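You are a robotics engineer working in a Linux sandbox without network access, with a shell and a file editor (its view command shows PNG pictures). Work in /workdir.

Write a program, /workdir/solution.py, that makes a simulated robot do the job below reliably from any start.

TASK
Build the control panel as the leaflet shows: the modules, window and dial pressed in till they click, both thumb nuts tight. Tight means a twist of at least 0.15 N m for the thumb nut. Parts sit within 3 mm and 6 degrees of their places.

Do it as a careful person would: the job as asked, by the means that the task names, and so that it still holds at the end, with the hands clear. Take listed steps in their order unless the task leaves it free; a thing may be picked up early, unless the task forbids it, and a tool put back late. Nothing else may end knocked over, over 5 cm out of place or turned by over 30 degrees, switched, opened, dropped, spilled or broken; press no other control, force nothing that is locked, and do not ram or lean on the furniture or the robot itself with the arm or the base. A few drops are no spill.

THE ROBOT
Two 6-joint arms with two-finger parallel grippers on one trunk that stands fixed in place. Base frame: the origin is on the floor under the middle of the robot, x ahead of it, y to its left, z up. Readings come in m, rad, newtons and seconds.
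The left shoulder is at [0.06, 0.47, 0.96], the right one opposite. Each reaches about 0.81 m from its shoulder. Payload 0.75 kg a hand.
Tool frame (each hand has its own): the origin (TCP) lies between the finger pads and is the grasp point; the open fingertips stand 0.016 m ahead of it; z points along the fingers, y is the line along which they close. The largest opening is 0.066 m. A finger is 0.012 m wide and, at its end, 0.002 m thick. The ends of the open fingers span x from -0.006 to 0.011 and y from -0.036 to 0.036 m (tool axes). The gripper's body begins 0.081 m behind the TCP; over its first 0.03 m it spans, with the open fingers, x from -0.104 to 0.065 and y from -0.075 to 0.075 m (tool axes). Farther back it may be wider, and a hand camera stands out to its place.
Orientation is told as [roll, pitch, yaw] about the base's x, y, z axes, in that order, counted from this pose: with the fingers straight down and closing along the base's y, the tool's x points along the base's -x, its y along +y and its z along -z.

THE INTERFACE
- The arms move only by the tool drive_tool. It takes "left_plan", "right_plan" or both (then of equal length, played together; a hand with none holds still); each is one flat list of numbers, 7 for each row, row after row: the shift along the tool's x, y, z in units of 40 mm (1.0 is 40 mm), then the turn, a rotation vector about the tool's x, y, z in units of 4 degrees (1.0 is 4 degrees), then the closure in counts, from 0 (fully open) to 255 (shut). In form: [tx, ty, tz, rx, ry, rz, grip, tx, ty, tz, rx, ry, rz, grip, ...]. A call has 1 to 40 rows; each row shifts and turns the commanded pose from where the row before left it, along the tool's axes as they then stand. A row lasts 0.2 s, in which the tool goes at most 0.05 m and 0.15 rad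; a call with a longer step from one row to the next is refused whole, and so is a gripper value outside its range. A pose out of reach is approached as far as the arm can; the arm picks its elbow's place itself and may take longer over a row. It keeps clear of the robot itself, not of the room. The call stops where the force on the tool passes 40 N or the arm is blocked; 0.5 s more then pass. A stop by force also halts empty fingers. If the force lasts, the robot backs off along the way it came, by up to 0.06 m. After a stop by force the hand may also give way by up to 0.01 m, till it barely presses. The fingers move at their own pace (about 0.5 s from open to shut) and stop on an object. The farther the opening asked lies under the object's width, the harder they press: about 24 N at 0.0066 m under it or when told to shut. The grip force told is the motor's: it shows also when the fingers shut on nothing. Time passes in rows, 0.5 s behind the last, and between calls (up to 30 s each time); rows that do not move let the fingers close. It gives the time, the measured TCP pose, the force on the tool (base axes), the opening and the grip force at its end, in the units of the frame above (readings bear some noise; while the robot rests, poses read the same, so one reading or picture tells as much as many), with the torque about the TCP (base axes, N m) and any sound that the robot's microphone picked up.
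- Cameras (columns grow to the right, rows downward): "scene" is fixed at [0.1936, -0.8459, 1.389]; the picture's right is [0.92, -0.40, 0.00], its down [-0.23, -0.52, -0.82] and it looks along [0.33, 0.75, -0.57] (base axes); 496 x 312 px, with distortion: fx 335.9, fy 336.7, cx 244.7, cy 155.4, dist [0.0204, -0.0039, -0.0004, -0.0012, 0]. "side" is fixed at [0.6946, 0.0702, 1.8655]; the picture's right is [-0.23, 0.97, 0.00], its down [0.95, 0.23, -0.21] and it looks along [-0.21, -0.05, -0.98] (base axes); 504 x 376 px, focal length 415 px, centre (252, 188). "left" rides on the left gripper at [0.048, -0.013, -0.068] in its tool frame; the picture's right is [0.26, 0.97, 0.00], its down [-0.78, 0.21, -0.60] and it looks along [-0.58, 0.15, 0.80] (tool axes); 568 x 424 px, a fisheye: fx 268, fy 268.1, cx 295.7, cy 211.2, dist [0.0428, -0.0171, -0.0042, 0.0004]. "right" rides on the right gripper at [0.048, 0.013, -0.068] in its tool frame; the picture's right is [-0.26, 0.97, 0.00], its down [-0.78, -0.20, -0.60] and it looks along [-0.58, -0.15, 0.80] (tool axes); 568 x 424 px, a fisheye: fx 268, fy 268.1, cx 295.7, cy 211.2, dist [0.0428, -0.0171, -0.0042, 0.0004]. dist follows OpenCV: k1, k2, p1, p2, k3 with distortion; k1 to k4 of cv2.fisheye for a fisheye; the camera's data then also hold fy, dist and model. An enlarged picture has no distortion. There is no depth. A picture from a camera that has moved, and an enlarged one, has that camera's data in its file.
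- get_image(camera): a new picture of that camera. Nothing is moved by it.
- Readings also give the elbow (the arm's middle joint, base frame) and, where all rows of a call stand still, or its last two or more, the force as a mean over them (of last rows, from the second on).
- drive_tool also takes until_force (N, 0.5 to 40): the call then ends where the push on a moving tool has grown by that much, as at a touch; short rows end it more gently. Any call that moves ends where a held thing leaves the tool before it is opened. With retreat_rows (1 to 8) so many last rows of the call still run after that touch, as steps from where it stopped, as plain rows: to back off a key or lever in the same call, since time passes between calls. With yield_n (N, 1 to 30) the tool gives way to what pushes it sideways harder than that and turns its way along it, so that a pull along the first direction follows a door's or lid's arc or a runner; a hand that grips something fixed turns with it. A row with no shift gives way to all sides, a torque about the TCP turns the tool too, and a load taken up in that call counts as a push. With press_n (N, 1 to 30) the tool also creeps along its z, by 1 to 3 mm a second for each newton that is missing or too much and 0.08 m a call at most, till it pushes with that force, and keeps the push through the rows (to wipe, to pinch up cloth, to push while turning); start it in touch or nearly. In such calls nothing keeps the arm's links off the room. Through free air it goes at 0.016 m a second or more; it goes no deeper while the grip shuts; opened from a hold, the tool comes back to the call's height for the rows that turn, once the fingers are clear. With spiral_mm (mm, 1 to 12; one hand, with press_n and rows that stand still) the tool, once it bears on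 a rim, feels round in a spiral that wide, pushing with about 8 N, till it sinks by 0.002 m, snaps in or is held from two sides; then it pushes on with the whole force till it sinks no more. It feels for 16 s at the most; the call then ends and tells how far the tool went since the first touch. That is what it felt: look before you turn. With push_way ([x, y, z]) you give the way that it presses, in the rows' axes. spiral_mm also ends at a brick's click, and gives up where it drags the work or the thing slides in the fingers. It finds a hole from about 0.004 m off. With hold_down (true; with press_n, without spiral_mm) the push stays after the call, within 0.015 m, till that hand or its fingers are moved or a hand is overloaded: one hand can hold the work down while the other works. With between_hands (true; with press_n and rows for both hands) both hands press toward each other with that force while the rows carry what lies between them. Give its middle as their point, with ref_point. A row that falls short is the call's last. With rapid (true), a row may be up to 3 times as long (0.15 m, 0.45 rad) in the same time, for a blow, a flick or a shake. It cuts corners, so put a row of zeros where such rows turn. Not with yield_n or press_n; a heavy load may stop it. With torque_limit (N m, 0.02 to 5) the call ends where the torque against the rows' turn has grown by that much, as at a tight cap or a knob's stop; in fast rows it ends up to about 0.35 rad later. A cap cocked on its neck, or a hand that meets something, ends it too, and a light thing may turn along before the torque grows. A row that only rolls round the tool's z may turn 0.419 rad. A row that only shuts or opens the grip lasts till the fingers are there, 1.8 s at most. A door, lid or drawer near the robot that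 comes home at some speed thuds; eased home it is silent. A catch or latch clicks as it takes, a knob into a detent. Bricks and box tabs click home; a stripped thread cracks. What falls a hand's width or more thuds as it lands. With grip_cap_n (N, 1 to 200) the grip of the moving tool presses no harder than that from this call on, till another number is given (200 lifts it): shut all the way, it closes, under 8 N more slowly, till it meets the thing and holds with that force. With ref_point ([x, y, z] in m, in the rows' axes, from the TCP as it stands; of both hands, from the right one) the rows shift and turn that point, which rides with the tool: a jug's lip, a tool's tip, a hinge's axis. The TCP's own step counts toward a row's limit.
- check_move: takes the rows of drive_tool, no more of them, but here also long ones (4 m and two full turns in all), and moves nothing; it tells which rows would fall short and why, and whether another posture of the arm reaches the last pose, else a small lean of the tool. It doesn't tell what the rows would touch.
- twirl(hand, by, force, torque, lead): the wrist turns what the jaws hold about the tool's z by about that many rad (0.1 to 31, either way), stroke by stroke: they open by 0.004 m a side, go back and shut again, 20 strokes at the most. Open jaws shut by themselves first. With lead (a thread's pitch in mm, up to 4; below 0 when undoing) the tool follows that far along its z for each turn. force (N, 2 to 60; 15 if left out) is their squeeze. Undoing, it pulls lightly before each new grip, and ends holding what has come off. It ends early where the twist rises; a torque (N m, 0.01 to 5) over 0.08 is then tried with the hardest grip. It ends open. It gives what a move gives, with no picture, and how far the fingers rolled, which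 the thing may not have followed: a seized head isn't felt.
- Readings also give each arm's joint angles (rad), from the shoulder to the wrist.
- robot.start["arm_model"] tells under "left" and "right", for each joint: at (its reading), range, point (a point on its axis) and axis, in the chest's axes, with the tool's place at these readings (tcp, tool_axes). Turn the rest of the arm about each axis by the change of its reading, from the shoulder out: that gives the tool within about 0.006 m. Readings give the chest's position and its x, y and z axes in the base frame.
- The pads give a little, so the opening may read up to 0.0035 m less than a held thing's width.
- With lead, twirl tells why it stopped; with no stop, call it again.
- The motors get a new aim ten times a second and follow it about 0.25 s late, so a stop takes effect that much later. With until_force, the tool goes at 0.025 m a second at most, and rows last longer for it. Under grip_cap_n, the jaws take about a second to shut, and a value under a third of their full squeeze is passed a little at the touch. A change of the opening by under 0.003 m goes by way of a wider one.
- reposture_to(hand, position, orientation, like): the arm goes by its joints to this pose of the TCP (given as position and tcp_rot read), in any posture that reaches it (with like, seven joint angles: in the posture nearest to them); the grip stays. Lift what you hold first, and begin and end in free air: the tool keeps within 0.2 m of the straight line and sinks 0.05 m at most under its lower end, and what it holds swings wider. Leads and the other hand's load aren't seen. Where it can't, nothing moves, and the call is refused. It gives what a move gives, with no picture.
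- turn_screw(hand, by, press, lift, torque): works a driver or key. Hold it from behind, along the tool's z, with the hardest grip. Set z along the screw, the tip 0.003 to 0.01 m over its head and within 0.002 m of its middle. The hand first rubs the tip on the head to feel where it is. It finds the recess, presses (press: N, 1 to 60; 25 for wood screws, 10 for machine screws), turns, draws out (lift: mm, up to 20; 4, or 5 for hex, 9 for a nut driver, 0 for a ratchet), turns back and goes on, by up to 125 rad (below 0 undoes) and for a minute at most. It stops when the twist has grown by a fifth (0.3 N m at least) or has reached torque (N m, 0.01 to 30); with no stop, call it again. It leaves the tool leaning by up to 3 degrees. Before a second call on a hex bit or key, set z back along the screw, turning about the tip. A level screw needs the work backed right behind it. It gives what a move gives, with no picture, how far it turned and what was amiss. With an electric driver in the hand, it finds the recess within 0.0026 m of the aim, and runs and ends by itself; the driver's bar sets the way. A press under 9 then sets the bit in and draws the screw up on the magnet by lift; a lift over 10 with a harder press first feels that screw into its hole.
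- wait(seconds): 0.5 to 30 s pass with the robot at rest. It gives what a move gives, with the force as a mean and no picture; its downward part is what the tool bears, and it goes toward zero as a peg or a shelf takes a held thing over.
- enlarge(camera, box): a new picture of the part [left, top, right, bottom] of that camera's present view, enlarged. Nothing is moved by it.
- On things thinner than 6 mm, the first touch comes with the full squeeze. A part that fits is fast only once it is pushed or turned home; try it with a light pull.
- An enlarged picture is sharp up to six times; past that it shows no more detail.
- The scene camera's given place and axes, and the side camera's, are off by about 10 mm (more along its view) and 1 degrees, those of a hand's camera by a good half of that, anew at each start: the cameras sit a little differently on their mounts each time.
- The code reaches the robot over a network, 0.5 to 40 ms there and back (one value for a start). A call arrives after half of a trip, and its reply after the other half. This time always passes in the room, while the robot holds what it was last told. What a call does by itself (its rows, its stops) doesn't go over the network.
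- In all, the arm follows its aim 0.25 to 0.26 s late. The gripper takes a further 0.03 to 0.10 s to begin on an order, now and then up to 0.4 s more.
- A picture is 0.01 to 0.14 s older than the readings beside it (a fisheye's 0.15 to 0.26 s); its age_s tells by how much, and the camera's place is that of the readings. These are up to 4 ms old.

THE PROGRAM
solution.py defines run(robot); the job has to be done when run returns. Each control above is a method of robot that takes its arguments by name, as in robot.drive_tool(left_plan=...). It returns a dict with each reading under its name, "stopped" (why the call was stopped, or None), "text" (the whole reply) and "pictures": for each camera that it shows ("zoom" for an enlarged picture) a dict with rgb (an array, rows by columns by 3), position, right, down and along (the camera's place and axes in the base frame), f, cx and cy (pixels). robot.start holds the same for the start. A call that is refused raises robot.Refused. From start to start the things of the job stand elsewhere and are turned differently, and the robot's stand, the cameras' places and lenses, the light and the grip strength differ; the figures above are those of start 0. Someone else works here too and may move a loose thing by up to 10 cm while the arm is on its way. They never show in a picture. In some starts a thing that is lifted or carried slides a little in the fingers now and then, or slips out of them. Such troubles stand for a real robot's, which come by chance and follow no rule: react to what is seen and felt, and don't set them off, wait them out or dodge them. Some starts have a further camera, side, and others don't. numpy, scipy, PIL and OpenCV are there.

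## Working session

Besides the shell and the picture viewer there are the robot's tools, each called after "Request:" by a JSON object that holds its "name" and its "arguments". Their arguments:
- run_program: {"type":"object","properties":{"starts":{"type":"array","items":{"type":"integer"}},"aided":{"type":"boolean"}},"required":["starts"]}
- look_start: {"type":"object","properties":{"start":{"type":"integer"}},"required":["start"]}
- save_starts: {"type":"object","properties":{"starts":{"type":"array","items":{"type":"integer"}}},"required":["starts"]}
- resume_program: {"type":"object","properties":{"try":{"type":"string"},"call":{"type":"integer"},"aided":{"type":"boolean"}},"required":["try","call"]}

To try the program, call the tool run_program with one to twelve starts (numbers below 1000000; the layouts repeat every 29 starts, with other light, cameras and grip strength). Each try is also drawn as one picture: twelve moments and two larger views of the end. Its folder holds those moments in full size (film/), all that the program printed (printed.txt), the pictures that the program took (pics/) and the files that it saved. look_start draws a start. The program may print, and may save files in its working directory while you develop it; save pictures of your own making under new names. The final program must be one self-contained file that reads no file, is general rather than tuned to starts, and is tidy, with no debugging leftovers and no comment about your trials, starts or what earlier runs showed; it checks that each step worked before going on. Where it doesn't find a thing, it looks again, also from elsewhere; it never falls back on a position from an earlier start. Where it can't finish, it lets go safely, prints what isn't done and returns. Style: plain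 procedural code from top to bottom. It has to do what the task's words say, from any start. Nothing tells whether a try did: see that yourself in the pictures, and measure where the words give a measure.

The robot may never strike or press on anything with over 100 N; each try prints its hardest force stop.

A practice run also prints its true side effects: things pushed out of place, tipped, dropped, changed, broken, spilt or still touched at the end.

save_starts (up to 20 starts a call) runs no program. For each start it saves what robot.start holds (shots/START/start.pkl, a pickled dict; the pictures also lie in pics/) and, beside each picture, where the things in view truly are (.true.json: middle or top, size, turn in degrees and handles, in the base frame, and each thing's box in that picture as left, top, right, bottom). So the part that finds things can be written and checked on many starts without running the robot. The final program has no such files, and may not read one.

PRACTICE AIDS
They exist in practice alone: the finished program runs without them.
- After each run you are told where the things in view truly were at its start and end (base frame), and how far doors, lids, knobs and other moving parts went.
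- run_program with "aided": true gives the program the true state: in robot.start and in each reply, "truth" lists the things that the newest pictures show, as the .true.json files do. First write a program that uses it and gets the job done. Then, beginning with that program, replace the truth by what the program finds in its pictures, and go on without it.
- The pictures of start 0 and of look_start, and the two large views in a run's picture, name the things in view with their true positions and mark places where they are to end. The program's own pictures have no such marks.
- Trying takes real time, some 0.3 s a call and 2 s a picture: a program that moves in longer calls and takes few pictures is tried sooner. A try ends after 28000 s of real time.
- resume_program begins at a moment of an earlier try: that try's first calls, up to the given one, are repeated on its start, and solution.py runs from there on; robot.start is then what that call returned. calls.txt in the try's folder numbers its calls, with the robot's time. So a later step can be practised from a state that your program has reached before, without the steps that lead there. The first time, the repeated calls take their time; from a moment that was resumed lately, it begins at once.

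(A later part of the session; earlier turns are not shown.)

```bash
cd /workdir; cat src/70_handling.py
```

```text
# ---------------------------------------------------------------- picking up and putting down

def approach(arm, pose, tolerance, *lead_in):
    """Comes to the pose by way of the offsets in lead_in, and corrects its aim till it is within tolerance mm."""
    move(arm, *[shifted(pose, offset * MM) for offset in lead_in], pose, pace=0.4, rest=1)
    blocked = 0
    for attempt in range(5):
        miss = difference(pose, tool_pose(arm))
        note("  approach", miss[:3] / MM, np.round(arm["lag"] * 1e3))
        if np.linalg.norm(miss[:3]) < (tolerance + 0.25 * attempt) * MM:
            return
        blocked += miss[2] < -3.5 * MM
        if blocked > 1:
            raise RuntimeError("something is in the way")
        move(arm, nudged(pose, 0.15 * miss))


def relax(arm, rest=0):
    """Leaves the tool where it is, each joint's command in the middle of its play."""
    drive(arm, [arm["angles"] + play_of(arm, tool_pose(arm)).mean(0)], rest)


def lift(arm, height, rest=0):
    pose = tool_pose(arm)
    move(arm, shifted(pose, 2 * MM * Z), shifted(pose, 0.3 * height * Z), shifted(pose, height * Z), pace=0.4, rest=rest)


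def lift_off(arm):
    """Takes the load off the fingertips by the shoulder alone, so that they don't scrape."""
    lag = arm["lag"].copy()
    lag[1] = play_of(arm, tool_pose(arm))[0, 1] - 0.008
    drive(arm, [arm["angles"] + lag])


def reach_for(bench, thing, choice):
    """Brings the open fingers to the thing, after a last look at it from just above."""
    arm = choice["arm"]
    set_gap(arm, max(choice["gap"], 0.025))
    travel(bench, arm, shifted(thing["pose"] @ choice["reach"], 0.035 * Z))
    if thing["seat"] is not None:
        seen = sight_panel(bench, look(arm, carry(thing["pose"] @ choice["reach"], PAD), 0.12))
    else:
        target = carry(thing["pose"] @ choice["reach"], PAD) if is_large(thing) else middle_of(thing)
        view, others = look(arm, target, min(thing["model"]["radius"], 0.1) + 0.02), neighbours(bench, thing, thing["pose"])
        score, pose = recognise(view, thing, [shifted(thing["pose"], z * MM * Z) for z in (0, -3, 3)], 9, others)
        note(" hover", score, difference(pose, thing["pose"]) / U)
        show(view, thing["model"], pose, others, score)
        seen = score > (0.68 if is_large(thing) else 0.5)
        thing["pose"] = pose if seen else thing["pose"]
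    if not seen:
        raise RuntimeError(f"the {thing['name']} isn't where it was")
    set_gap(arm, choice["gap"])
    approach(arm, thing["pose"] @ choice["reach"], 1.8, 25 * Z)


def grasp(bench, thing, choice):
    arm = choice["arm"]
    reach_for(bench, thing, choice)
    set_gap(arm, 0)
    drive(arm, [], 3)
    note(" gap", arm["gap"] / MM, choice["width"] / MM)
    if not choice["width"] - 4 * MM < arm["gap"] < choice["width"] + 6 * MM:
        release(bench, arm, choice["gap"])
        raise RuntimeError(f"the fingers missed the {thing['name']}")


def release(bench, arm, gap):
    """Opens the fingers where they are, and lifts them clear."""
    hold, bench["hold"] = bench["hold"], None
    relax(arm)
    if hold:
        hold["thing"]["pose"] = tool_pose(arm) @ inverse(hold["grip"])
    set_gap(arm, gap)
    drive(arm, [], 3)
    lift(arm, 0.035)


def check_hold(bench):
    """Measures how the thing lies in the fingers. It may slide and pivot between the pads, and seldom cants."""
    hold = bench["hold"]
    arm, thing = hold["arm"], hold["thing"]
    if arm["gap"] < hold["width"] - 4 * MM:
        raise RuntimeError(f"the {thing['name']} has slipped out of the fingers")
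    pad = carry(tool_pose(arm), PAD)
    target = pad if is_large(thing) else carry(tool_pose(arm) @ inverse(hold["grip"]), thing["model"]["middle"])
    view = look(arm, target, min(thing["model"]["radius"], 0.1) + 0.012)
    tool, score, pose = tool_pose(arm), -1, None
    axes = np.kron(np.eye(2), tool[:3, :3])
    for enough, most_pitch, most_cant in ((0.72, 5, 0), (0.66, 50, 0), (0, 45, 30)):
        angles = sorted(np.mgrid[-most_cant:most_cant + 1:5, -most_pitch:most_pitch + 1:5, :1].reshape(3, -1).T * DEG,
                        key=np.linalg.norm)
        guesses = [tool @ pivoted(angle) @ inverse(hold["grip"]) for angle in angles]
        doubt = spread(4, 8) if most_cant or is_large(thing) else spread([4, 1, 4], [0.7, 5, 0.7])
        result = recognise(view, thing, guesses, 4 + most_pitch / 10, (), axes @ doubt @ axes.T)
        note(" hold", result[0], difference(inverse(tool) @ result[1], inverse(hold["grip"])) / U)
        if result[0] > score + 0.07:
            score, pose = result
        if score > enough:
            break
    show(view, thing["model"], pose, (), score)
    if score < (0.6 if is_large(thing) else 0.42):
        raise RuntimeError(f"the {thing['name']} can't be made out between the fingers")
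    thing["pose"], hold["grip"] = pose, inverse(pose) @ tool


def set_down(bench, pose):
    """Puts the held thing down at about that pose."""
    hold = bench["hold"]
    arm, tool = hold["arm"], pose @ hold["grip"]
    move(arm, shifted(tool, 8 * MM * Z), shifted(tool, 4 * MM * Z), shifted(tool, -MM * Z), pace=0.15, rest=1)
    for _ in range(3):
        before = tool_pose(arm)
        move(arm, shifted(before, -3 * MM * Z))
        if before[2, 3] - tool_pose(arm)[2, 3] < 1.2 * MM:
            break
    note(" set down", difference(tool_pose(arm), tool) / U)
    release(bench, arm, opening(hold["width"], 7))


def let_go(bench):
    """Ends a try that went wrong: puts down what is held, and lifts the hands clear."""
    hold = bench["hold"]
    if hold:
        arm, thing = hold["arm"], hold["thing"]
        thing["pose"] = tool_pose(arm) @ inverse(hold["grip"])
        try:
            relax(arm, rest=2)
            if arm["gap"] > 3 * MM:
                pose = best_stopover(bench, hold)[1]
                travel(bench, arm, shifted(pose @ hold["grip"], 0.02 * Z))
                set_down(bench, pose)
            else:
                middle = middle_of(thing)
                thing["pose"] = resting(thing["model"], thing["pose"][:3, :3], middle, height_map(bench, [thing])[cells(middle)])
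        except RuntimeError:
            release(bench, arm, opening(hold["width"], 5))
        bench["hold"] = None
    for arm in bench["arms"]:
        if tool_pose(arm)[2, 3] < bench["station"][2, 3] + 0.06:
            lift(arm, 0.04)


# ---------------------------------------------------------------- fitting parts to their seats

# How far above its seat a part first meets the socket or the peg that it goes into or over, in mm.
ENTRY = {"circuit board": 22, "selector switch": 4.7, "display": 4.7, "buzzer": 3.9, "coding plug": 4.7, "relay": 4.7,
         "grey button": 9.9, "green button": 9.9, "red button": 9.9, "light ring": 24, "fascia": 15, "thumb nut": 12,
         "dial": 12, "window": 3}
# For the large parts: the radius of the posts, the height of the holes' mouths in the part, and its tipping.
POSTS = {"circuit board": (6, 0, 0.27), "fascia": (3, 10, 0.12)}
ON_SHAFT = ("light ring", "dial")
# Where a small part is tried on its seat after each look, in mm toward the shoulder and sideways.
TRIES = [[(0.5, 0), (2.2, 0), (-1.2, 0)], [(0.5, 0), (1.2, 1.7), (1.2, -1.7), (3.7, 0)],
         [(-0.7, 1.7), (-0.7, -1.7), (-2.7, 0), (3, 1.7), (3, -1.7)]]
CLICKING = ("selector switch", "display", "buzzer", "coding plug", "relay", "window", "dial")


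def height_over(hold, goal):
    """How far the held thing is above the goal, in mm."""
    return ((tool_pose(hold["arm"]) @ inverse(hold["grip"]))[2, 3] - goal[2, 3]) / MM


def entry_pose(thing, goal, way, tipping, ahead, height):
    """A large part's pose so many mm along its way and over the posts' tops, tipped so that they dip into its holes."""
    radius, mouth, angle = POSTS[thing["name"]]
    pivot, rotation = (mouth * Z - radius * way * Y) * MM, turn(tipping * angle * way * X)
    return goal @ frame(rotation, pivot - rotation @ pivot + (ahead * way * Y + (ENTRY[thing["name"]] + height) * Z) * MM)


def slide_in(bench, goal):
    """Draws a large part along, tipped, till the posts catch in its holes, then rights and lowers it."""
    hold = bench["hold"]
    arm, thing = hold["arm"], hold["thing"]
    zones = danger_zones(height_map(bench, [thing]))

    def tool_at(way, *place):
        return entry_pose(thing, goal, way, *place) @ hold["grip"]

    way = min((-1, 1), key=lambda way: max(strain(arm, tool_at(way, 1, ahead, 0)) for ahead in (-9, 2))
              + crowding(zones, tool_at(way, 1, 2, 0), hold["width"]))
    if thing["name"] == "circuit board":
        back, beyond, dip = -6.5, 3.5, -4.5
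        approach(arm, tool_at(way, 1, 0, 18), 1.5)
        move(arm, tool_at(way, 1, 0, 7), tool_at(way, 1, back, 5), pace=0.1)
    else:
        back, beyond, dip = -3, 2.5, -2
        approach(arm, tool_at(way, 1, back - 1, 4), 2, 8 * Z)
    # Tipping, way and height in mm, and the pushes down and forward in N.
    drawing = [(1, back, 0, 0, 0), *[(1, ahead, dip, 0, 0.5) for ahead in np.linspace(back, beyond, 6)]]
    righting = [(tipping, beyond, min(dip, -3), 1, beyond / 3.5) for tipping in (0.8, 0.6, 0.4, 0.2, 0, -0.12)]
    righting.append((0, beyond - 0.5, -4, 1, 0))
    for stages in (drawing[:2], drawing[2:], righting):
        push(arm, [(tool_at(way, *place), along * way * goal[:3, 1] - down * Z) for *place, down, along in stages])
        note(" slid", way * goal[:2, 1], difference(tool_pose(arm) @ inverse(hold["grip"]), entry_pose(thing, goal, way, stages[-1][0], 0, 0))[:3] / MM, 0)
    return sink(bench, goal, tool_pose(arm), 0.5) < (11 if thing["name"] == "circuit board" else 3.5)


def sink(bench, goal, tool, enough):
    """Lowers the part bit by bit to enough mm over the goal, wriggling it where it is held up. Gives the height reached."""
    hold = bench["hold"]
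    arm, name = hold["arm"], hold["thing"]["name"]
    step, radius, load, patience = (3, 1.2, 1, 3) if name in POSTS else (1.5, 0.6, 0.4, 2) if name in ON_SHAFT else (1.8, 0.8, 1.1, 3)
    height, stalls = height_over(hold, goal), 0
    while height > enough and stalls <= patience and not has_clicked(bench):
        tool = frame(tool[:3, :3], np.where([height < ENTRY[name] - 2] * 2 + [True], tool_pose(arm)[:3, 3], tool[:3, 3]))
        angles = np.linspace(0, 2 * np.pi, 4 + 2 * stalls if stalls else 0)
        circle = np.c_[np.cos(angles), np.sin(angles), 0 * angles]
        push(arm, [(shifted(tool, (radius * stalls * way - step * Z) * MM), stalls * (0.2 * way - load * Z))
                   for way in [*circle, np.zeros(3)]], 1)
        before, height = height, height_over(hold, goal)
        note("  down", stalls, difference(tool_pose(arm) @ inverse(hold["grip"]), goal)[:3] / MM - ENTRY[name] * Z)
        stalls = stalls + 1 if before - height < 0.6 else 0
    return height


def feel_in(bench, goal, tries):
    """Tries a small part on its seat here and there, till it goes in."""
    hold = bench["hold"]
    arm, name = hold["arm"], hold["thing"]["name"]
    inward = toward_shoulder(arm, goal[:3, 3])
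    enough = ENTRY[name] - 4.5 if name in ON_SHAFT else 6.5 if name == "thumb nut" else 0.5
    for k, (x, y) in enumerate(tries):
        tool = shifted(goal @ hold["grip"], (x * inward + y * np.cross(Z, inward) + (ENTRY[name] + 2.5 + (name in ON_SHAFT)) * Z) * MM)
        if k:
            lift(arm, 0.006)
        else:
            move(arm, shifted(tool, 12 * MM * Z), shifted(tool, 6 * MM * Z), pace=0.4)
        approach(arm, tool, 1, 3 * Z)
        height = sink(bench, goal, tool, enough)
        note(" try", name, x, y, "lean", int(np.arccos(-tool[2, 2]) / DEG), height - ENTRY[name], bench["sounds"])
        if name == "dial" and clicks_missing(bench):
            lift(arm, 0.02)
            raise RuntimeError("the selector switch has come loose")
        if height <= max(enough, 0.4 * ENTRY[name]) or has_clicked(bench):
            return True
    return False


def clicks_missing(bench):
    """How many parts have yet to click: a part snaps as it goes home, and pops if it comes out again."""
    return max(0, len(bench["sounds"]) - 2 * bench["sounds"].count("snap"))


def has_clicked(bench):
    return "due" in bench["sounds"] and not clicks_missing(bench)


def tap(bench, thing):
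    """Presses a part in its seat with the fingertips, ever harder till it is heard. They straddle the selector's shaft."""
    straddling = thing["model"] is SELECTOR
    ring = [ring for ring in things_named(bench, "light ring") if straddling and is_near(ring, middle_of(thing), 0.01)]
    top = (12 + 10 * len(ring)) * MM if straddling else thing["model"]["size"][2]
    target = dict(thing, pinches=[((0, 0, top / MM + 4), ANY_WAY, 9 * straddling, 0)], failed=[])
    choice = best_grip(bench, target, np.zeros((2, 1)), danger_zones(height_map(bench, [thing, *ring])))
    note(" tap", thing["name"], choice["cost"])
    if choice["cost"] >= 80:
        raise RuntimeError(f"there is no way to press the {thing['name']}")
    arm, reach = choice["arm"], choice["reach"]
    # The soft arm pushes outward as it pushes down, so its way slants inward.
    way = (0.35 * toward_shoulder(arm, middle_of(thing)) - Z) * MM
    lowest = carry(reach, np.array([4 - np.clip(50 * reach[2, 0], -5, 5), 0, 15]) * MM)
    reach = shifted(reach, top * Z - lowest - 7 * way @ thing["pose"][:3, :3])
    heard = len(bench["sounds"])
    reach_for(bench, thing, dict(choice, reach=reach, gap=18 * MM * straddling))
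    push(arm, [(shifted(tool_pose(arm), 1.5 * way), np.zeros(3))])
    step = np.linalg.solve(chain(arm, arm["angles"])[1], np.r_[way, 0, 0, 0])
    for size in [0.8] * 16 + [2] * 5:
        if len(bench["sounds"]) == heard:
            drive(arm, [arm["angles"] + arm["lag"] + size * step])
            note("  press", difference(tool_pose(arm), thing["pose"] @ reach)[:3] / MM - 7 * way / MM, np.round(arm["lag"] * 1e3))
    lift_off(arm)
    lift(arm, 0.035)


def goals_of(bench, thing, seat):
    """The poses in which the thing sits right on the seat."""
    goal = bench["things"][0]["pose"] @ seat
    return np.array([reoriented(thing["model"], goal, (goal @ other)[:3, :3]) for other in thing["alike"]])


def hover_over(thing, goal, grip, height=32):
    """The tool's pose so many mm over the seat's entry, drawn back till the camera sees the seat past the part."""
    tool = goal @ grip
    return shifted(tool, ((ENTRY[thing["name"]] + height) * Z - 0.4 * height * unit(tool[:3, 0] * [1, 1, 0])) * MM)


def put_in_seat(bench, seat, which):
    """Brings the held part into its seat, and presses it home."""
    hold = bench["hold"]
    arm, thing = hold["arm"], hold["thing"]
    name = thing["name"]
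    for attempt, tries in enumerate(TRIES[:1] if is_large(thing) else TRIES):
        over = hover_over(thing, goals_of(bench, thing, seat)[which], hold["grip"])
        if attempt:
            lift(arm, 0.015)
            move(arm, over, rest=2)
        else:
            travel(bench, arm, over)
        check_hold(bench)
        if not is_large(thing) and not sight_panel(bench, look(arm, goals_of(bench, thing, seat)[0][:3, 3], 0.11)):
            raise RuntimeError("the panel isn't where it was")
        goal = goals_of(bench, thing, seat)[which]
        if goal[2, 2] < 0:
            which, upright = which - 1, goals_of(bench, thing, seat)[which - 1]
            goal, hold["grip"] = upright, inverse(upright) @ goal @ hold["grip"]
        if slide_in(bench, goal) if is_large(thing) else feel_in(bench, goal, tries):
            break
        truth(arm, name)
    else:
        raise RuntimeError(f"the {name} doesn't go into its seat")
    release(bench, arm, opening(hold["width"], 3))
    truth(arm, name)


def is_on_panel(bench, thing):
    return (np.abs(carry(inverse(bench["things"][0]["pose"]), middle_of(thing))[:2]) < [0.17, 0.07]).all()


def plan_grip(bench, thing, goals):
    thing["origin"] = thing["pose"]
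    choice, stops = plan_route(bench, thing, goals)
    if choice["cost"] >= 80:
        raise RuntimeError(f"there is no way to grip the {thing['name']}")
    reach = thing["pose"] @ choice["reach"]
    note(" plan", choice["arm"]["name"], choice["cost"], "lean", np.arccos(min(1, -reach[2, 2])) / DEG, "width", choice["width"] / MM, "stretch", stretch(choice["arm"], reach) / MM)
    return dict(choice, thing=thing, stops=stops)


def pick_up(bench, hold):
    """Grips and lifts the thing. The grip counts as failed till the thing has been put down well."""
    thing = hold["thing"]
    thing["failed"].append((thing["pose"] @ hold["reach"])[:3, :3])
    grasp(bench, thing, hold)
    thing["handled"], bench["hold"] = True, hold
    lift(hold["arm"], 0.03, 2)
    check_hold(bench)


def put_down(bench, pose):
    hold = bench["hold"]
    travel(bench, hold["arm"], shifted(pose @ hold["grip"], 0.02 * Z))
    check_hold(bench)
    set_down(bench, pose)
    hold["thing"]["failed"].pop()


def put_aside(bench, thing):
    """Takes the thing to a free place on the mat."""
    hold = plan_grip(bench, thing, thing["pose"][None])
    pick_up(bench, hold)
    put_down(bench, best_stopover(bench, hold)[1])


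def carry_toward_seat(bench, thing, seat):
    """Takes the part into its seat, or to the next stopover on the way."""
    hold = plan_grip(bench, thing, goals_of(bench, thing, seat))
    arm, goal = hold["arm"], goals_of(bench, thing, seat)[0]
    hides_panel = is_large(thing) and is_on_panel(bench, thing)
    if is_large(thing) and not hides_panel and strain(arm, goal @ hold["grip"]) < 15:
        set_gap(arm, FULL_GAP)
        travel(bench, arm, hover_over(thing, goal, hold["grip"], 110))
        if not sight_panel(bench, look(arm, goal[:3, 3], 0.2)):
            raise RuntimeError("the panel isn't where it was")
    pick_up(bench, hold)
    zones = danger_zones(height_map(bench, [thing]))
    (cost,), (which,) = seating_costs(arm, thing, goals_of(bench, thing, seat), hold["grip"][None], [hold["width"]], zones)
    detour, pose = best_stopover(bench, hold)
    note(" seat cost", cost, "detour", detour)
    if cost < detour + 1.5 and not hides_panel:
        put_in_seat(bench, seat, which)
        thing["failed"].pop()
    else:
        put_down(bench, pose)
```

```bash
cd /workdir; cat src/75_nuts.py src/80_job.py
```

```text
# ---------------------------------------------------------------- the thumb nuts

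STROKE = 2.75
UPRIGHT_SPAN = 0.565
TIGHT = 0.18


def on_axis(arm, axis, twist, spot):
    """The tool's pose with a spot of its own at that point of the nut's axis, and as upright as the reach allows."""
    outward = (axis - arm["shoulder"]) * [1, 1, 0]
    lean = np.cross(-Z, unit(outward)) * max(0, np.linalg.norm(outward) - UPRIGHT_SPAN - 3 * MM) / TOOL_LENGTH
    pose = posed(arm, axis, lean, twist)
    return shifted(pose, axis - carry(pose, spot))


def grip_nut(bench, arm, nut):
    """Looks where the nut is now, and shuts the fingers on it. Gives the point of its axis between the pads."""
    view = look(arm, middle_of(nut), 0.035)
    score, pose = recognise(view, nut, [frame(None, nut["pose"][:3, 3] + z * MM * Z) for z in (0, -3, 3)], 9)
    note(" nut", score, pose[:3, 3] / MM)
    show(view, NUT, pose, (), score)
    if score < 0.5:
        raise RuntimeError("the thumb nut can't be made out on its stud")
    place_panel(bench, shifted(bench["things"][0]["pose"], (pose[:3, 3] - nut["pose"][:3, 3]) * [1, 1, 0]))
    nut["pose"] = shifted(pose, max(0, bench["things"][0]["pose"][2, 3] + 33 * MM - pose[2, 3]) * Z)
    axis = middle_of(nut)
    approach(arm, on_axis(arm, axis, STROKE, PAD - MM * X), 1.2)
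    set_gap(arm, 0)
    drive(arm, [], 3)
    if abs(arm["gap"] - 21 * MM) > 3 * MM:
        raise RuntimeError("the fingers missed the thumb nut")
    return axis


def count_high(torques):
    """How many of the torques exceed the wrist's friction, which most of them show, by a tight nut's twist."""
    return np.sum(np.array(torques) > min(np.median(torques), 0.16) + TIGHT)


def turn_nut(arm, axis, torques):
    """One stroke of the wrist, pressing down so that the panel stays put. Adds the torques that it reads."""
    spot = carry(inverse(tool_pose(arm)), axis) * X + PAD * Z
    axis, twist, rows = carry(tool_pose(arm), spot), STROKE, 3
    while twist > -STROKE:
        twists = np.maximum(twist - 0.265 * np.arange(1, rows + 1), -STROKE)
        reply = push(arm, [(on_axis(arm, axis, twist, spot), -10 * Z) for twist in twists], rapid=True)
        torques.append(reply[arm["name"] + "_torque"][2])
        twist, height = twists[-1], carry(tool_pose(arm), spot)[2]
        note("  turn", twist, (carry(tool_pose(arm), spot) - axis) / MM, torques[-1], arm["gap"] / MM)
        if count_high(torques) >= 3:
            break
        slipping = twist < 1.5 and height < axis[2] - 1.5 * MM
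        axis[2], rows = height, 1 if slipping or count_high(torques) else rows
    return twist


def screw_down(bench, nut):
    """Runs the nut down its stud stroke by stroke, till the wrist has felt the twist of a tight nut three times."""
    arm = min(bench["arms"], key=lambda arm: np.linalg.norm(middle_of(nut) - arm["shoulder"]))
    gap, torques = opening(22 * MM, 7), []
    set_gap(arm, gap)
    travel(bench, arm, on_axis(arm, middle_of(nut) + 0.025 * Z, STROKE, PAD))
    try:
        for _ in range(12):
            axis = grip_nut(bench, arm, nut)
            twist = turn_nut(arm, axis, torques)
            if count_high(torques) >= 3:
                return
            relax(arm)
            set_gap(arm, gap)
            drive(arm, [], 2)
            twists = np.linspace(twist, STROKE, 16)
            push(arm, [(on_axis(arm, axis + 3 * MM * Z, twist, PAD), np.zeros(3)) for twist in twists], 2, rapid=True)
        raise RuntimeError("the thumb nut doesn't get tight")
    finally:
        release(bench, arm, gap)


# ---------------------------------------------------------------- sliding the panel into reach

def dragged(pose, stud, shifts):
    """The panel's poses on the way, as one stud is drawn along by each of the shifts and the far end trails it."""
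    lever, ways = pose[:3, :3] @ stud, np.linspace(0, shifts, 20, axis=1)
    off = np.arctan2(np.cross(lever, shifts)[:, 2], shifts @ lever)[:, None]
    yaws = off - 2 * np.arctan(np.tan(off / 2) * np.exp(-np.linalg.norm(ways, axis=2) / 0.31))
    turns = Rotation.from_rotvec(yaws.reshape(-1, 1) * Z).as_matrix().reshape(*yaws.shape, 3, 3)
    poses = np.tile(pose, (*yaws.shape, 1, 1))
    poses[..., :3, :3] = turns @ pose[:3, :3]
    poses[..., :3, 3] += lever + ways - turns @ lever
    return poses


def nut_on(bench, stud):
    spot = carry(bench["things"][0]["pose"], stud + 42 * MM * Z)
    return next((nut for nut in things_named(bench, "thumb nut") if is_near(nut, spot, 0.012)), None)


def best_slide(bench, stud, places, leeway):
    """The slide by this stud that brings the places best into reach: its gain, its poses, and the parts in its way."""
    pose, station = bench["things"][0]["pose"], bench["station"]
    x, y = np.mgrid[-0.252:0.253:0.009, -0.15:0.031:0.005].reshape(2, -1)
    shifts = np.vstack([np.zeros(3), np.c_[x, y, 0 * x] @ station[:3, :3].T])
    paths = dragged(pose, stud, shifts)
    parts = [thing for thing in bench["things"] if thing["seat"] is None and thing["pose"] is not None and not is_large(thing)]
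    middles = (np.reshape([middle_of(part) for part in parts], (-1, 3)) - paths[..., None, :3, 3]) @ paths[..., :3, :3]
    gaps = np.linalg.norm(np.maximum(np.abs(middles[..., :2]) - HOUSING["size"][:2] / 2, 0), axis=-1).min(1)
    in_way = gaps < np.minimum(gaps[0] - MM, [part["model"]["radius"] + 0.01 for part in parts])
    spots = np.vstack([stud, np.array(places) * MM]) @ paths[:, -1, :3, :3].transpose(0, 2, 1) + paths[:, -1, None, :3, 3]
    spans = np.array([np.linalg.norm((spots - arm["shoulder"])[..., :2], axis=2) for arm in bench["arms"]])
    handle = np.maximum(spans[:, :1, 0], spans[:, :, 0]).min(0)
    costs = ((np.maximum(spans.min(0)[:, 1:] - UPRIGHT_SPAN, 0) / leeway) ** 2).mean(1)
    costs += (paths[:, -1, :3, 0] @ station[:3, 1] / 0.3) ** 4 + np.linalg.norm(shifts, axis=1) / 0.2 + 0.4 * in_way.sum(1)
    costs[1:] += (np.maximum(handle[1:] - 0.66, 0) / 0.03) ** 4
    heights = height_map(bench, [thing for thing in bench["things"] if thing["seat"] is not None or not is_large(thing)])
    room = cv2.distanceTransform((np.abs(heights - station[2, 3]) < MM).astype(np.uint8), cv2.DIST_L2, 3) * CELL
    border = rim(HOUSING["solids"][0]["section"], 4 * MM)[0]
    for i in np.argsort(costs):
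        margins = room[cells(border @ paths[i, :, :3, :3].transpose(0, 2, 1) + paths[i, :, None, :3, 3])]
        if (margins >= np.minimum(margins[0] - MM, 6 * MM)).all():
            return {"gain": costs[0] - costs[i], "stud": stud, "path": paths[i],
                    "in way": [part for part, blocking in zip(parts, in_way[i]) if blocking]}


def slide_panel(bench, stud, end):
    """Grips the stud, or the nut that sits loose on it, and slides the panel along by it."""
    housing, nut = bench["things"][0], nut_on(bench, stud)
    shift = (carry(end, stud) - carry(housing["pose"], stud)) * [1, 1, 0]
    housing["pinches"] = [(stud / MM + 45 * Z, ANY_WAY, 22, 0) if nut else (stud / MM + 40 * Z, ANY_WAY, 6, 0)]
    onward = np.array([strain(arm, shifted(housing["pose"], shift) @ grips_of(housing)[0]) for arm in bench["arms"]])
    choice = best_grip(bench, housing, onward, danger_zones(height_map(bench, [housing, nut])))
    if choice["cost"] >= 80:
        raise RuntimeError("the stud is out of reach")
    arm = choice["arm"]
    note(" slide panel", arm["name"], choice["cost"], stud[0], shift / MM, difference(end, housing["pose"]) / U)
    grasp(bench, housing, choice)
    start = tool_pose(arm)
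    try:
        move(arm, shifted(start, shift), pace=0.15)
        for force in (1.5, 3, 4.5, 6):
            miss = (shift - difference(tool_pose(arm), start)[:3]) * [1, 1, 0]
            if np.linalg.norm(miss) > 3 * MM:
                push(arm, [(shifted(start, shift), force * unit(miss))], 2)
    finally:
        shift = difference(tool_pose(arm), start)[:3] * [1, 1, 0]
        place_panel(bench, dragged(housing["pose"], stud, shift[None])[0, -1])
        if nut:
            nut["pose"] = shifted(nut["pose"], shift)
        release(bench, arm, choice["gap"])
    find_panel(bench)
    note(" slid panel", shift / MM, difference(end, housing["pose"]) / U)


def bring_into_reach(bench, places, leeway):
    """Slides the panel till these places on it are handy, after clearing its way."""
    studs = [np.array([x, y, 0]) * MM for x, y in POST_SPOTS]
    studs = [stud for stud in studs if not nut_on(bench, stud) or nut_on(bench, stud)["seat"] is None]
    unfitted = [thing for thing in bench["things"] if thing["seat"] is None and thing["name"] != "thumb nut"]
    if not studs or any(thing["pose"] is not None and is_on_panel(bench, thing) and is_large(thing) for thing in unfitted):
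        return
    for _ in range(5):
        slide = max((best_slide(bench, stud, places, leeway) for stud in studs), key=lambda slide: slide["gain"])
        if slide["gain"] < 0.15:
            break
        bench["lane"] = slide["path"]
        for part in slide["in way"]:
            find(bench, part)
            put_aside(bench, part)
        if not slide["in way"]:
            slide_panel(bench, slide["stud"], slide["path"][-1])
    bench["lane"] = []


# ---------------------------------------------------------------- the job

def is_seated(bench, thing, seat):
    """Whether the part, which has just been looked at, is in its seat; a nut may still be up its stud."""
    if np.linalg.norm(difference(thing["pose"], bench["things"][0]["pose"] @ seat)[:3]) > 0.03:
        return False
    if is_large(thing):
        off = inverse(bench["things"][0]["pose"] @ seat) @ thing["pose"]
        note(" seated?", difference(off, np.eye(4)) / U)
        return abs(yaw_of(off)) < 10 * DEG and np.abs(carry(off, thing["model"]["corners"][::2])[:, 2]).max() < 5 * MM
    view = look(nearest_arm(bench, middle_of(thing)), middle_of(thing), 0.14)
    if not sight_panel(bench, view):
        find_panel(bench)
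    goal = min(goals_of(bench, thing, seat), key=lambda goal: np.linalg.norm(difference(thing["pose"], goal)[3:]))
    if thing["name"] == "thumb nut":
        goal = shifted(goal, np.clip(thing["pose"][2, 3] - goal[2, 3], 0, 6 * MM) * Z)
    sight, miss = unit(middle_of(thing) - view["pose"][:3, 3]), middle_of(thing) - carry(goal, thing["model"]["middle"])
    angles = np.abs(difference(thing["pose"], goal)[3:]) / DEG
    note(" seated?", miss / MM, angles)
    return (np.linalg.norm(miss - 0.55 * (miss @ sight) * sight) < 3 * MM and np.hypot(*angles[:2]) < 8
            and (angles[2] < 4.5 or len(thing["alike"]) >= 24))


def press_home(bench, thing):
    """Presses the part while a click is missing, and again as long as that makes a sound."""
    for _ in range(3):
        heard = len(bench["sounds"])
        if thing["name"] in CLICKING and clicks_missing(bench):
            tap(bench, thing)
        if len(bench["sounds"]) == heard:
            break


def mend_pops(bench, spot):
    """If a fitted part has been heard to pop out, presses the ones that lie open, the nearest to the spot first."""
    covered = panel_top(bench)["model"] is FASCIA
    fitted = [thing for thing in bench["things"] if thing["seat"] is not None and (thing["model"] is SELECTOR or not covered)]
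    for thing in sorted(fitted, key=lambda thing: np.linalg.norm(middle_of(thing) - spot)) * 2:
        try:
            press_home(bench, thing)
        except RuntimeError as trouble:
            recover(bench, trouble)


def is_done(bench, thing, seat):
    """Looks for the part, and if it is in its seat, makes it fast. Tells whether that has come about."""
    name, sounds, spot = thing["name"], bench["sounds"], carry(bench["things"][0]["pose"], seat[:3, 3])
    if has_clicked(bench) or name == "dial" and "snap" in sounds:
        return True
    find(bench, thing)
    if name == "dial" and sounds:
        # The selector switch can't be pressed home through the dial.
        if is_on_panel(bench, thing):
            put_aside(bench, thing)
        mend_pops(bench, spot)
        sounds.clear()
        find(bench, thing)
    if not is_seated(bench, thing, seat):
        return False
    if name == "thumb nut":
        screw_down(bench, thing)
    elif name == "dial":
        tap(bench, thing)
    else:
        press_home(bench, thing)
    return name not in CLICKING or "snap" in sounds


def recover(bench, trouble):
    note("TROUBLE", str(trouble)[:150])
    with suppress(RuntimeError):
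        let_go(bench)
        if "panel" in str(trouble):
            find_panel(bench)


def fit_part(bench, steps):
    """Does the first of these steps of the leaflet, looking and trying again till it is done."""
    name, place = steps[0]
    later = [place for name, place in steps if name != "thumb nut"]
    seat = frame(None, np.array(place) * MM)
    spot = carry(bench["things"][0]["pose"], seat[:3, 3])
    loose = [thing for thing in things_named(bench, name) if thing["seat"] is None]
    thing = min(loose, key=lambda t: 9 if t["pose"] is None else np.linalg.norm(middle_of(t) - spot))
    bench["sounds"][:] = ["due"] * (name in CLICKING and name != "dial")
    for attempt in range(12):
        try:
            note("STEP", 19 - len(steps), name, attempt, "call", calls(bench))
            if name == "thumb nut":
                bring_into_reach(bench, [place, *later], [0.008] + [1 if steps[1][0] == name else 0.05] * len(later))
            elif name == "selector switch" or attempt > 2 and name != "circuit board":
                bring_into_reach(bench, later, 0.06)
            if is_done(bench, thing, seat):
                break
            if name != "dial" or not bench["sounds"]:
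                carry_toward_seat(bench, thing, seat)
        except RuntimeError as trouble:
            recover(bench, trouble)
    else:
        raise LookupError(f"the {name} doesn't get into its seat")
    thing["seat"] = seat
    place_panel(bench, panel_top(bench)["pose"] @ inverse(panel_top(bench)["seat"]))
    if name not in ("dial", "window"):
        mend_pops(bench, spot)
    note("DONE", name, bench["sounds"])


def run(robot):
    robot = Log(robot)
    bench = take_stock(robot)
    find_front(bench)
    # The nut on the robot's left comes first, since there is more room to slide the panel to the right.
    nuts = iter(sorted(POST_SPOTS, key=lambda spot: -spot[0] * bench["things"][0]["pose"][1, 0]))
    steps = [(name, (*next(nuts), place[2]) if name == "thumb nut" else place) for name, place in STEPS]
    for number in ONLY:
        try:
            fit_part(bench, steps[number:])
        except LookupError as trouble:
            note("GIVE UP", trouble)
            if number == 0 or robot.last["time"] > 1500:
                break
    for arm in bench["arms"]:
        park(arm)
```

```bash
cd /workdir; cat src/60_knowing.py; cat dev/log.py
```

```text
# ---------------------------------------------------------------- keeping track of the things

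def new_thing(name, pose=None):
    return dict(KINDS[name], name=name, pose=pose, seat=None, handled=False, failed=[])


def things_named(bench, name):
    return [thing for thing in bench["things"] if thing["name"] == name]


def middle_of(thing):
    return carry(thing["pose"], thing["model"]["middle"])


def is_near(thing, point, distance):
    return thing["pose"] is not None and np.linalg.norm(middle_of(thing) - point) < distance


def is_large(thing):
    return thing["model"]["radius"] > 0.1


def neighbours(bench, thing, pose):
    """The things that may hide some of the thing at that pose."""
    return [(other["model"], other["pose"]) for other in bench["things"]
            if other is not thing and other["pose"] is not None
            and np.linalg.norm(other["pose"][:3, 3] - pose[:3, 3]) < thing["model"]["radius"] + other["model"]["radius"] + 0.04]


def nearest_arm(bench, point):
    return min(bench["arms"], key=lambda arm: np.linalg.norm(point - arm["shoulder"])
               + 0.3 * np.linalg.norm(point - tool_pose(arm)[:3, 3]))


def travel(bench, arm, pose):
    """Takes the tool and its load over all obstacles to the pose, or as near above it as there is room."""
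    for other in bench["arms"]:
        if other is not arm:
            park(other)
    hold, start = bench["hold"], tool_pose(arm)
    points = np.vstack([hand_points(gap) for gap in (arm["gap"], FULL_GAP * (1 - arm["grip"] / 255))])
    if hold:
        points = np.vstack([points, carry(inverse(hold["grip"]), hold["thing"]["model"]["skin"])])
    heights = widened(height_map(bench, [hold["thing"]] if hold else []), 15)
    heights = np.maximum(heights, bench["station"][2, 3] + 0.022)

    def least_height(tool):
        spots = carry(tool, points)
        return tool[2, 3] + (heights[cells(spots)] - spots[:, 2]).max()

    top = max(least_height(tool) for tool in between(arm, start, pose, 0.4)) + 0.018
    over = [shifted(tool, max(top - tool[2, 3], 0) * Z) for tool in (start, pose)]
    move(arm, *over, pose, rest=2)
    if np.linalg.norm(difference(pose, tool_pose(arm))[:3]) > 8 * MM:
        note(" astray", difference(pose, tool_pose(arm)) / U)
        arm["in step"] = False
        move(arm, pose, rest=2)
    if hold:
        hold["thing"]["pose"] = tool_pose(arm) @ inverse(hold["grip"])


def look_at(bench, arm, target, distance, margin, twist=0.0, lean=-5.0):
    """Takes an open hand's camera to about that distance from the target, and looks."""
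    heights = widened(height_map(bench), 15)
    for distance in distance + np.arange(0, 0.1, 0.01):
        pose = viewpoint(arm, target, distance, twist, lean, slant=17)
        points = carry(pose, hand_points(FULL_GAP))
        if (points[:, 2] > heights[cells(points)] + 0.012).all():
            break
    set_gap(arm, FULL_GAP)
    travel(bench, arm, pose)
    return look(arm, target, margin)


def survey(bench, shift=0.0, twist=0.0):
    """Pictures of the whole bench from above."""
    targets = [carry(bench["station"], np.array([x + shift, y, 0]))
               for x in np.arange(-0.45, 0.5, 0.18) for y in (-0.13, 0.04)]
    views = []
    for arm in bench["arms"][::-1]:
        for target in sorted((t for t in targets if t[1] * arm["shoulder"][1] > 0), key=lambda t: abs(t[1])):
            x, y, _ = target - arm["shoulder"]
            views.append(look_at(bench, arm, target, 0.29, 0.16, twist - np.arctan2(y, x) / DEG))
    return views


def is_taken(bench, thing, pose):
    """Whether something else is known to be where the thing is guessed to be."""
    middle = carry(pose, thing["model"]["middle"])
    x, y, _ = carry(inverse(bench["station"]), middle)
    behind = middle + 0.018 * bench["station"][:3, 1]
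    if abs(x) > 0.57 or bench["fixtures"][cells(behind)] > bench["station"][2, 3] + 0.012:
        return True
    if any(np.hypot(*(body["section"][0][:2] - [x, y])) < 11 * MM for body in STATION["solids"]):
        return True
    if any(name == thing["name"] and np.linalg.norm((spot - middle)[:2]) < 0.01 for name, spot in bench["mistakes"]):
        return True
    return not is_large(thing) and any(
        (np.abs(carry(inverse(other["pose"]), middle) - other["model"]["middle"]) < other["model"]["size"] / 2
         + 0.02 * np.abs(other["pose"][2, :3])).all()
        for other in bench["things"] if other["pose"] is not None and not (thing["handled"] and is_large(other)))


def search(bench, views, things):
    """Gives the things the most convincing poses that the views show for them.

    Where two kinds claim one place, the one that has less to fall back on gets it.
    """
    options = []
    for thing in things:
        thing["pose"] = None
    for name in dict.fromkeys(thing["name"] for thing in things):
        alike, guesses, found = [thing for thing in things if thing["name"] == name], [], []
        thing = max(alike, key=lambda thing: thing["handled"])
        for score, pose in scan([views] if is_large(thing) else [[view] for view in views], thing, bench["station"]):
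            known = any(np.linalg.norm(difference(pose, other)[:3]) < 8 * MM for _, other in guesses)
            if (len(guesses) < len(alike) + 7 and not known and not is_taken(bench, thing, pose)
                    and is_on_table(views, bench["station"], pose)):
                guesses.append((score, pose))
        for score, guess in guesses[:1 if is_large(thing) else None]:
            support, pose = (1, guess) if is_large(thing) else identify(views, thing, guess, neighbours(bench, thing, guess))
            if score + support > 1.45:
                found.append((score + support, pose))
        found.sort(key=lambda option: -option[0])
        middles = np.array([carry(pose, thing["model"]["middle"]) for _, pose in found])
        scores = [score for k, (score, _) in enumerate(found) if (np.linalg.norm(middles[:k] - middles[k], axis=1) > 0.014).all()]
        spare = (scores[len(alike):] + [1.45])[0]
        options += [(score + 0.5 * max(score - spare, 0) + 0.6 * (thing["model"]["radius"] > 0.02), score, alike, pose)
                    for score, pose in found]
    for _, score, alike, pose in sorted(options, key=lambda option: -option[0]):
        thing = next((thing for thing in alike if thing["pose"] is None and not is_taken(bench, thing, pose)), None)
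        if thing:
            thing["pose"] = pose
            note(" search", thing["name"], score, middle_of(thing) / MM)


def take_stock(robot):
    """Calibrates the arms, and finds the station and the things on it."""
    arms = [make_arm(robot, name) for name in ("right", "left")]
    board = calibrate_arms(arms)
    station = frame(turn(-Z * np.pi / 2), board[:3, 3] + [0.137, 0, -0.009])
    bench = {"arms": arms, "station": station, "hold": None, "mistakes": [], "sounds": [], "lane": [],
             "fixtures": np.full(MAP_SPOTS.shape[:2], station[2, 3], np.float32),
             "things": [new_thing("housing"), new_thing("circuit board", board)] + [new_thing(s[0]) for s in STEPS[1:]]}
    for arm in arms:
        arm["rack"], arm["sounds"] = station @ RACK_CORNER, bench["sounds"]
    views = survey(bench)
    station = bench["station"] = scan([views], KINDS["station"], station, np.arange(-110, -70, 0.5) * DEG)[0][1]
    bench["fixtures"] = ground(station, MAP_SPOTS).astype(np.float32)
    stamp(bench["fixtures"], STATION, station)
    stamp(bench["fixtures"], LEAFLET, station @ LEAFLET_STAND)
    x, y = np.mgrid[-0.44:0.44:0.01, -0.21:0.1:0.01].reshape(2, -1)
    mat = carry(station, np.c_[x, y, 0 * x][np.abs(x) > 0.16])
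    for arm in arms:
        arm["rack"] = station @ RACK_CORNER
        seen = [(view, pixels_of(view, mat)) for view in views if view["white"] is arm["white"]]
        colours = np.log(np.vstack([sample(v["smooth"], p[None])[0, in_sight(v, p)] for v, p in seen]) + 6)
        arm["white"][:] = np.median(colours - colours[:, 1:2], 0) + np.percentile(colours[:, 1], 70)
        note("arm", arm["errors"][:6] / DEG, arm["errors"][6:] / U, np.exp(arm["white"]))
    for large in (True, False):
        search(bench, views, [t for t in bench["things"] if t["pose"] is None and is_large(t) == large])
    return bench


def close_guesses(thing, pose, thorough):
    """The poses to try for a thing that lies about where the pose is."""
    model = thing["model"]
    if is_large(thing):
        tilts = (0, -3, 3, -6, 6, -10, 10)[:7 if thorough else 3]
        return [nudged(pose, np.r_[rise * MM * Z, pose[:3, :3] @ [2 * a, b, yaw] * DEG])
                for rise in (0, 7, -7) for a in tilts for b in tilts for yaw in (0, -1.5, 1.5)]
    spot, foot = carry(pose, model["middle"]), carry(pose, model["skin"])[:, 2].min()
    return [pose] + [resting(model, rotation, spot, foot) for rotation in orientations(thing, 15 if thorough else 90)]


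def tidied(thing, pose):
    """Of the poses that look alike, one with its top up, and if it is round, with its y level."""
    if thing["reversible"] and pose[2, 2] < 0:
        pose = reoriented(thing["model"], pose, pose[:3, :3] @ turn(np.pi * X))
    if len(thing["alike"]) >= 24:
        pose = pose @ frame(turn(Z * np.arctan2(pose[2, 1], pose[2, 0])))
    return pose


def with_dot(view, pose):
    """The buzzer's pose with its top at the end that has the light dot, or None if neither end shows."""
    facing = unit(view["pose"][:3, 3] - pose[:3, 3]) @ pose[:3, 2]
    ends = [pose, reoriented(BUZZER, pose, pose[:3, :3] @ turn(np.pi * X))][::1 if facing > 0 else -1]
    ring = rim((np.array([0, 0, 1, 1]), True), 0.4)[0]
    spots = (np.array([0.6, 3.6])[:, None, None] * ring + 15 * Z) * MM
    dot, face = np.median(np.log(sample(view["smooth"], pixels_of(view, carry(ends[0], spots))).mean(2) + 6), axis=1)
    note(" dot", facing, dot - face)
    return ends[int(dot - face < 0.15)] if abs(facing) > 0.3 else None


def grounded(bench, view, thing, pose):
    """The pose slid along the line of sight so that the thing neither floats nor sinks into the bench."""
    skin = carry(pose, thing["model"]["skin"])
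    floating = (skin[:, 2] - widened(height_map(bench, [thing]), 6)[cells(skin)]).min() - 3 * MM
    sunk = ground(bench["station"], skin + 0.01 * unit(skin - pose[:3, 3])).min() - skin[:, 2].min() - 4 * MM
    sight = view["pose"][:3, 3] - pose[:3, 3]
    return shifted(pose, sight / sight[2] * (max(sunk, 0) - max(floating, 0)))


def examine(bench, thing):
    """Looks closely at where the thing should be, if need be from several sides. Tells whether it is there."""
    arm, pose, radius, earlier = nearest_arm(bench, middle_of(thing)), thing["pose"], thing["model"]["radius"], []
    for twist, lean in ((0, 0), (70, 12), (-70, 12), (0, 22)):
        view = look_at(bench, arm, carry(pose, thing["model"]["middle"]), 0.14 + 0.7 * radius, radius + 0.022, twist, lean)
        others = neighbours(bench, thing, pose)
        score, found = recognise(view, thing, close_guesses(thing, pose, False), 12, others)
        if score < 0.75:
            score, found = max((score, found), recognise(view, thing, close_guesses(thing, pose, True), 12, others),
                               key=lambda r: r[0] + 0.06 * (r[1] is found))
        found = with_dot(view, found) if thing["name"] == "buzzer" else found
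        if found is None:
            continue
        found = tidied(thing, found if is_large(thing) else grounded(bench, view, thing, found))
        note(" examine", thing["name"], arm["name"], score, (carry(found, thing["model"]["middle"]) - middle_of(thing)) / MM,
             "tilt", np.arccos(found[2, 2]) / DEG, "foot", (carry(found, thing["model"]["skin"])[:, 2].min() - bench["station"][2, 3]) / MM)
        show(view, thing["model"], found, others, score)
        agreed = any(np.linalg.norm(found[:3, 3] - other[:3, 3]) < 5 * MM and found[:3, 2] @ other[:3, 2] > 0.98 for other in earlier)
        if score > 0.72 and found[2, 2] > 0.98 or score > (0.72 if is_large(thing) else 0.55) and agreed:
            thing["pose"] = found
            return True
        if score > 0.55:
            earlier += [reoriented(thing["model"], found, (found @ other)[:3, :3]) for other in thing["alike"][:2]]
            pose = found
    return False


def find(bench, thing):
    """Makes sure of the thing's pose: looks where it was, then round there, then over the whole bench."""
    last = None if thing["pose"] is None else middle_of(thing)
    if last is not None and examine(bench, thing):
        return
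    for attempt in range(last is None, 4):
        if attempt:
            views = survey(bench, (-0.045, 0.045, 0)[attempt - 1], (-30, 30, 90)[attempt - 1])
        else:
            last[2] = bench["station"][2, 3]
            views = [look_at(bench, nearest_arm(bench, last), last, 0.27, 0.16, twist) for twist in (-45, 45)]
        bench["mistakes"] = []
        rivals = [other for other in bench["things"] if other["seat"] is None and not is_large(other)]
        for k in range(2):
            search(bench, views, rivals if attempt > 1 and not k and not is_large(thing) else [thing])
            if thing["pose"] is None:
                break
            if examine(bench, thing):
                return
            bench["mistakes"].append((thing["name"], middle_of(thing)))
    thing["pose"] = None
    raise LookupError(f"the {thing['name']} isn't found")


def place_panel(bench, pose):
    """Moves the housing and all that is fitted to it."""
    for thing in bench["things"]:
        if thing["seat"] is not None:
            thing["pose"] = pose @ thing["seat"]


def panel_top(bench):
    """The uppermost large part of the panel."""
    return [thing for thing in bench["things"] if thing["seat"] is not None and is_large(thing)][-1]


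def sight_panel(bench, view):
    """Brings the panel's pose up to date from a view. Tells whether the view shows it."""
    top = panel_top(bench)
    others = neighbours(bench, top, top["pose"])
    level = frame(turn(Z * yaw_of(top["pose"])), top["pose"][:3, 3])
    for shift, angle, needed in ((7, 1.5, 0.75), (24, 9, 0.55)):
        found = seek(view, top["model"], level, shift, angle, others, 0.3)
        note(" panel", found["share"], difference(found["pose"], level) / U)
        doubt = np.linalg.inv(found["information"] + np.linalg.inv(spread(10, [0.3, 0.3, 1])))
        if found["share"] > needed and np.trace(doubt[:3, :3]) < (1.5 * MM) ** 2 and found["pose"][2, 2] > 0.999:
            place_panel(bench, found["pose"] @ inverse(top["seat"]))
            show(view, top["model"], found["pose"], others, found["share"])
            return True
    show(view, top["model"], found["pose"], others, found["share"])
    return False


def find_panel(bench):
    """Looks at the panel from above, and seeks it if it has been moved. Gives the view."""
    top = panel_top(bench)
    for twist in (0, 60, -60):
        view = look_at(bench, nearest_arm(bench, middle_of(top)), middle_of(top), 0.26, 0.2, twist)
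        if sight_panel(bench, view):
            return view
        yaws = yaw_of(top["pose"]) + np.arange(-45, 45, 1.5) * DEG
        for score, pose in scan([[view]], top, shifted(bench["station"], top["seat"][2, 3] * Z), yaws)[:1]:
            if score > 0.6:
                place_panel(bench, pose @ inverse(top["seat"]))
    raise LookupError("the housing isn't found")


def find_front(bench):
    """Turns the housing's frame so that its front is the long wall with the light label."""
    housing = bench["things"][0]
    find(bench, housing)
    if housing["pose"][0, 1] < 0:
        housing["pose"] = housing["pose"] @ frame(turn(np.pi * Z))
    x, z = np.mgrid[-60:61:2, 6:15:2] * MM
    wall = carry(housing["pose"], np.dstack([x, 0 * x - 51 * MM, z]))
    view = look_at(bench, nearest_arm(bench, wall[30, 2]), wall[30, 2], 0.2, 0.08, lean=25)
    light = np.log(sample(view["smooth"], pixels_of(view, wall)).mean(2) + 6)
    contrast = np.median(light[np.abs(x) < 0.024]) - np.median(light[np.abs(x) > 0.032])
    note(" label", contrast)
    housing["seat"] = np.eye(4)
    if contrast < 0.2:
        housing["pose"] = housing["pose"] @ frame(turn(np.pi * Z))


import pickle, time, os
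np.set_printoptions(precision=2,suppress=True,linewidth=200)
LOG=[]
class Log:
    def __init__(s,robot):
        s.r=robot; s.start=robot.start; s.Refused=robot.Refused; s.f=open('log.pkl','wb'); s.put('start',{},robot.start); s.last=robot.start; s.n=0; s.shown=0; LOG.append(s)
    def put(s,name,kw,r):
        q={k:(v if k!='pictures' else {c:{a:b for a,b in p.items() if a!='rgb'} for c,p in v.items()}) for k,v in r.items()}
        pickle.dump((name,kw,q,time.time()),s.f); s.f.flush()
    def __getattr__(s,name):
        def f(**kw):
            r=getattr(s.r,name)(**kw); s.put(name,kw,r); s.n+=1
            if 'left_position' in r:
                s.last=r
                x=[l for l in r['text'].split('\n') if l.strip() and not l.startswith(('left_','right_','time','chest','left joints','right joints','stops so far'))]
                if x and name not in('enlarge','get_image'): note('   TEXT',' | '.join(x)[:400])
            return r
        return f
U=np.repeat([MM,DEG],3)
def note(*a): print(LOG[0].n,*[('%.2f'%x if isinstance(x,(float,np.floating)) else ' '.join(str(np.round(x,1)).split()) if isinstance(x,np.ndarray) else x) for x in a],file=open('notes.txt','a'))
def calls(bench):
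    b=dict(bench,fixtures=None,arms=[dict(a,robot=None) for a in bench['arms']],things=[{k:v for k,v in t.items() if k not in KINDS[t['name']]} for t in bench['things']])
    pickle.dump(b,open('state%04d.pkl'%LOG[0].n,'wb'))
    return '%d t=%d cpu=%d'%(LOG[0].n,LOG[0].last['time'],time.process_time())
def show(view,model,pose,others,score):
    pickle.dump((LOG[0].n,[k for k in KINDS if KINDS[k]['model'] is model],pose,[([k for k in KINDS if KINDS[k]['model'] is m][0],p) for m,p in others],score),open('shown.pkl','ab'))
    im=(255*(np.clip(view['smooth'],0,255)/255)**.7).astype(np.uint8)[...,::-1].copy()
    for u in outline(view,model,pose,others,limit=900)['pixels']: cv2.circle(im,tuple(int(x) for x in np.round(u*16)),12,(255,0,255),-1,cv2.LINE_AA,4)
    cv2.putText(im,'%d %.2f'%(LOG[0].n,score),(4,28),0,1,(0,255,255),2); cv2.imwrite('v%04d.jpg'%LOG[0].n,im)
def truth(arm,name):
    if 'truth' not in arm['robot'].start: return
    T=arm['robot'].get_image(camera='side' if 'side' in arm['robot'].start['pictures'] else 'scene')['truth']
    H=[t for t in T if t['name']=='panel housing']; C=[t for t in T if t['name'].replace('push ','').replace(' module','')==name]
    if H and C:
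        H=H[0]; t=min(C,key=lambda t:np.linalg.norm(t['centre']-tool_pose(arm)[:3,3])); d=turn(-Z*H['yaw']*DEG)@(np.array(t['centre'])-H['centre'])
        note('   TRUE',name,d[:2]/MM,'foot',(t['foot_top_z'][0]-.749)/MM,'yaw',t['yaw']-H['yaw'],'tilt',t['tilt'],'housing',H['centre'][:2],H['yaw'])
def resume(robot,blob,n,aided):
    import base64
    b=pickle.loads(base64.b64decode(blob)); robot.n=n
    if aided: robot.start=dict(robot.start,truth=[],pictures={})
    for a in b['arms']: a['robot']=robot
    b['things']=[dict(KINDS[t['name']],**t) for t in b['things']]; K=b['station']
    F=b['fixtures']=ground(K,MAP_SPOTS).astype(np.float32); stamp(F,STATION,K); stamp(F,LEAFLET,K@LEAFLET_STAND); robot.last={'time':0}
    return b
```

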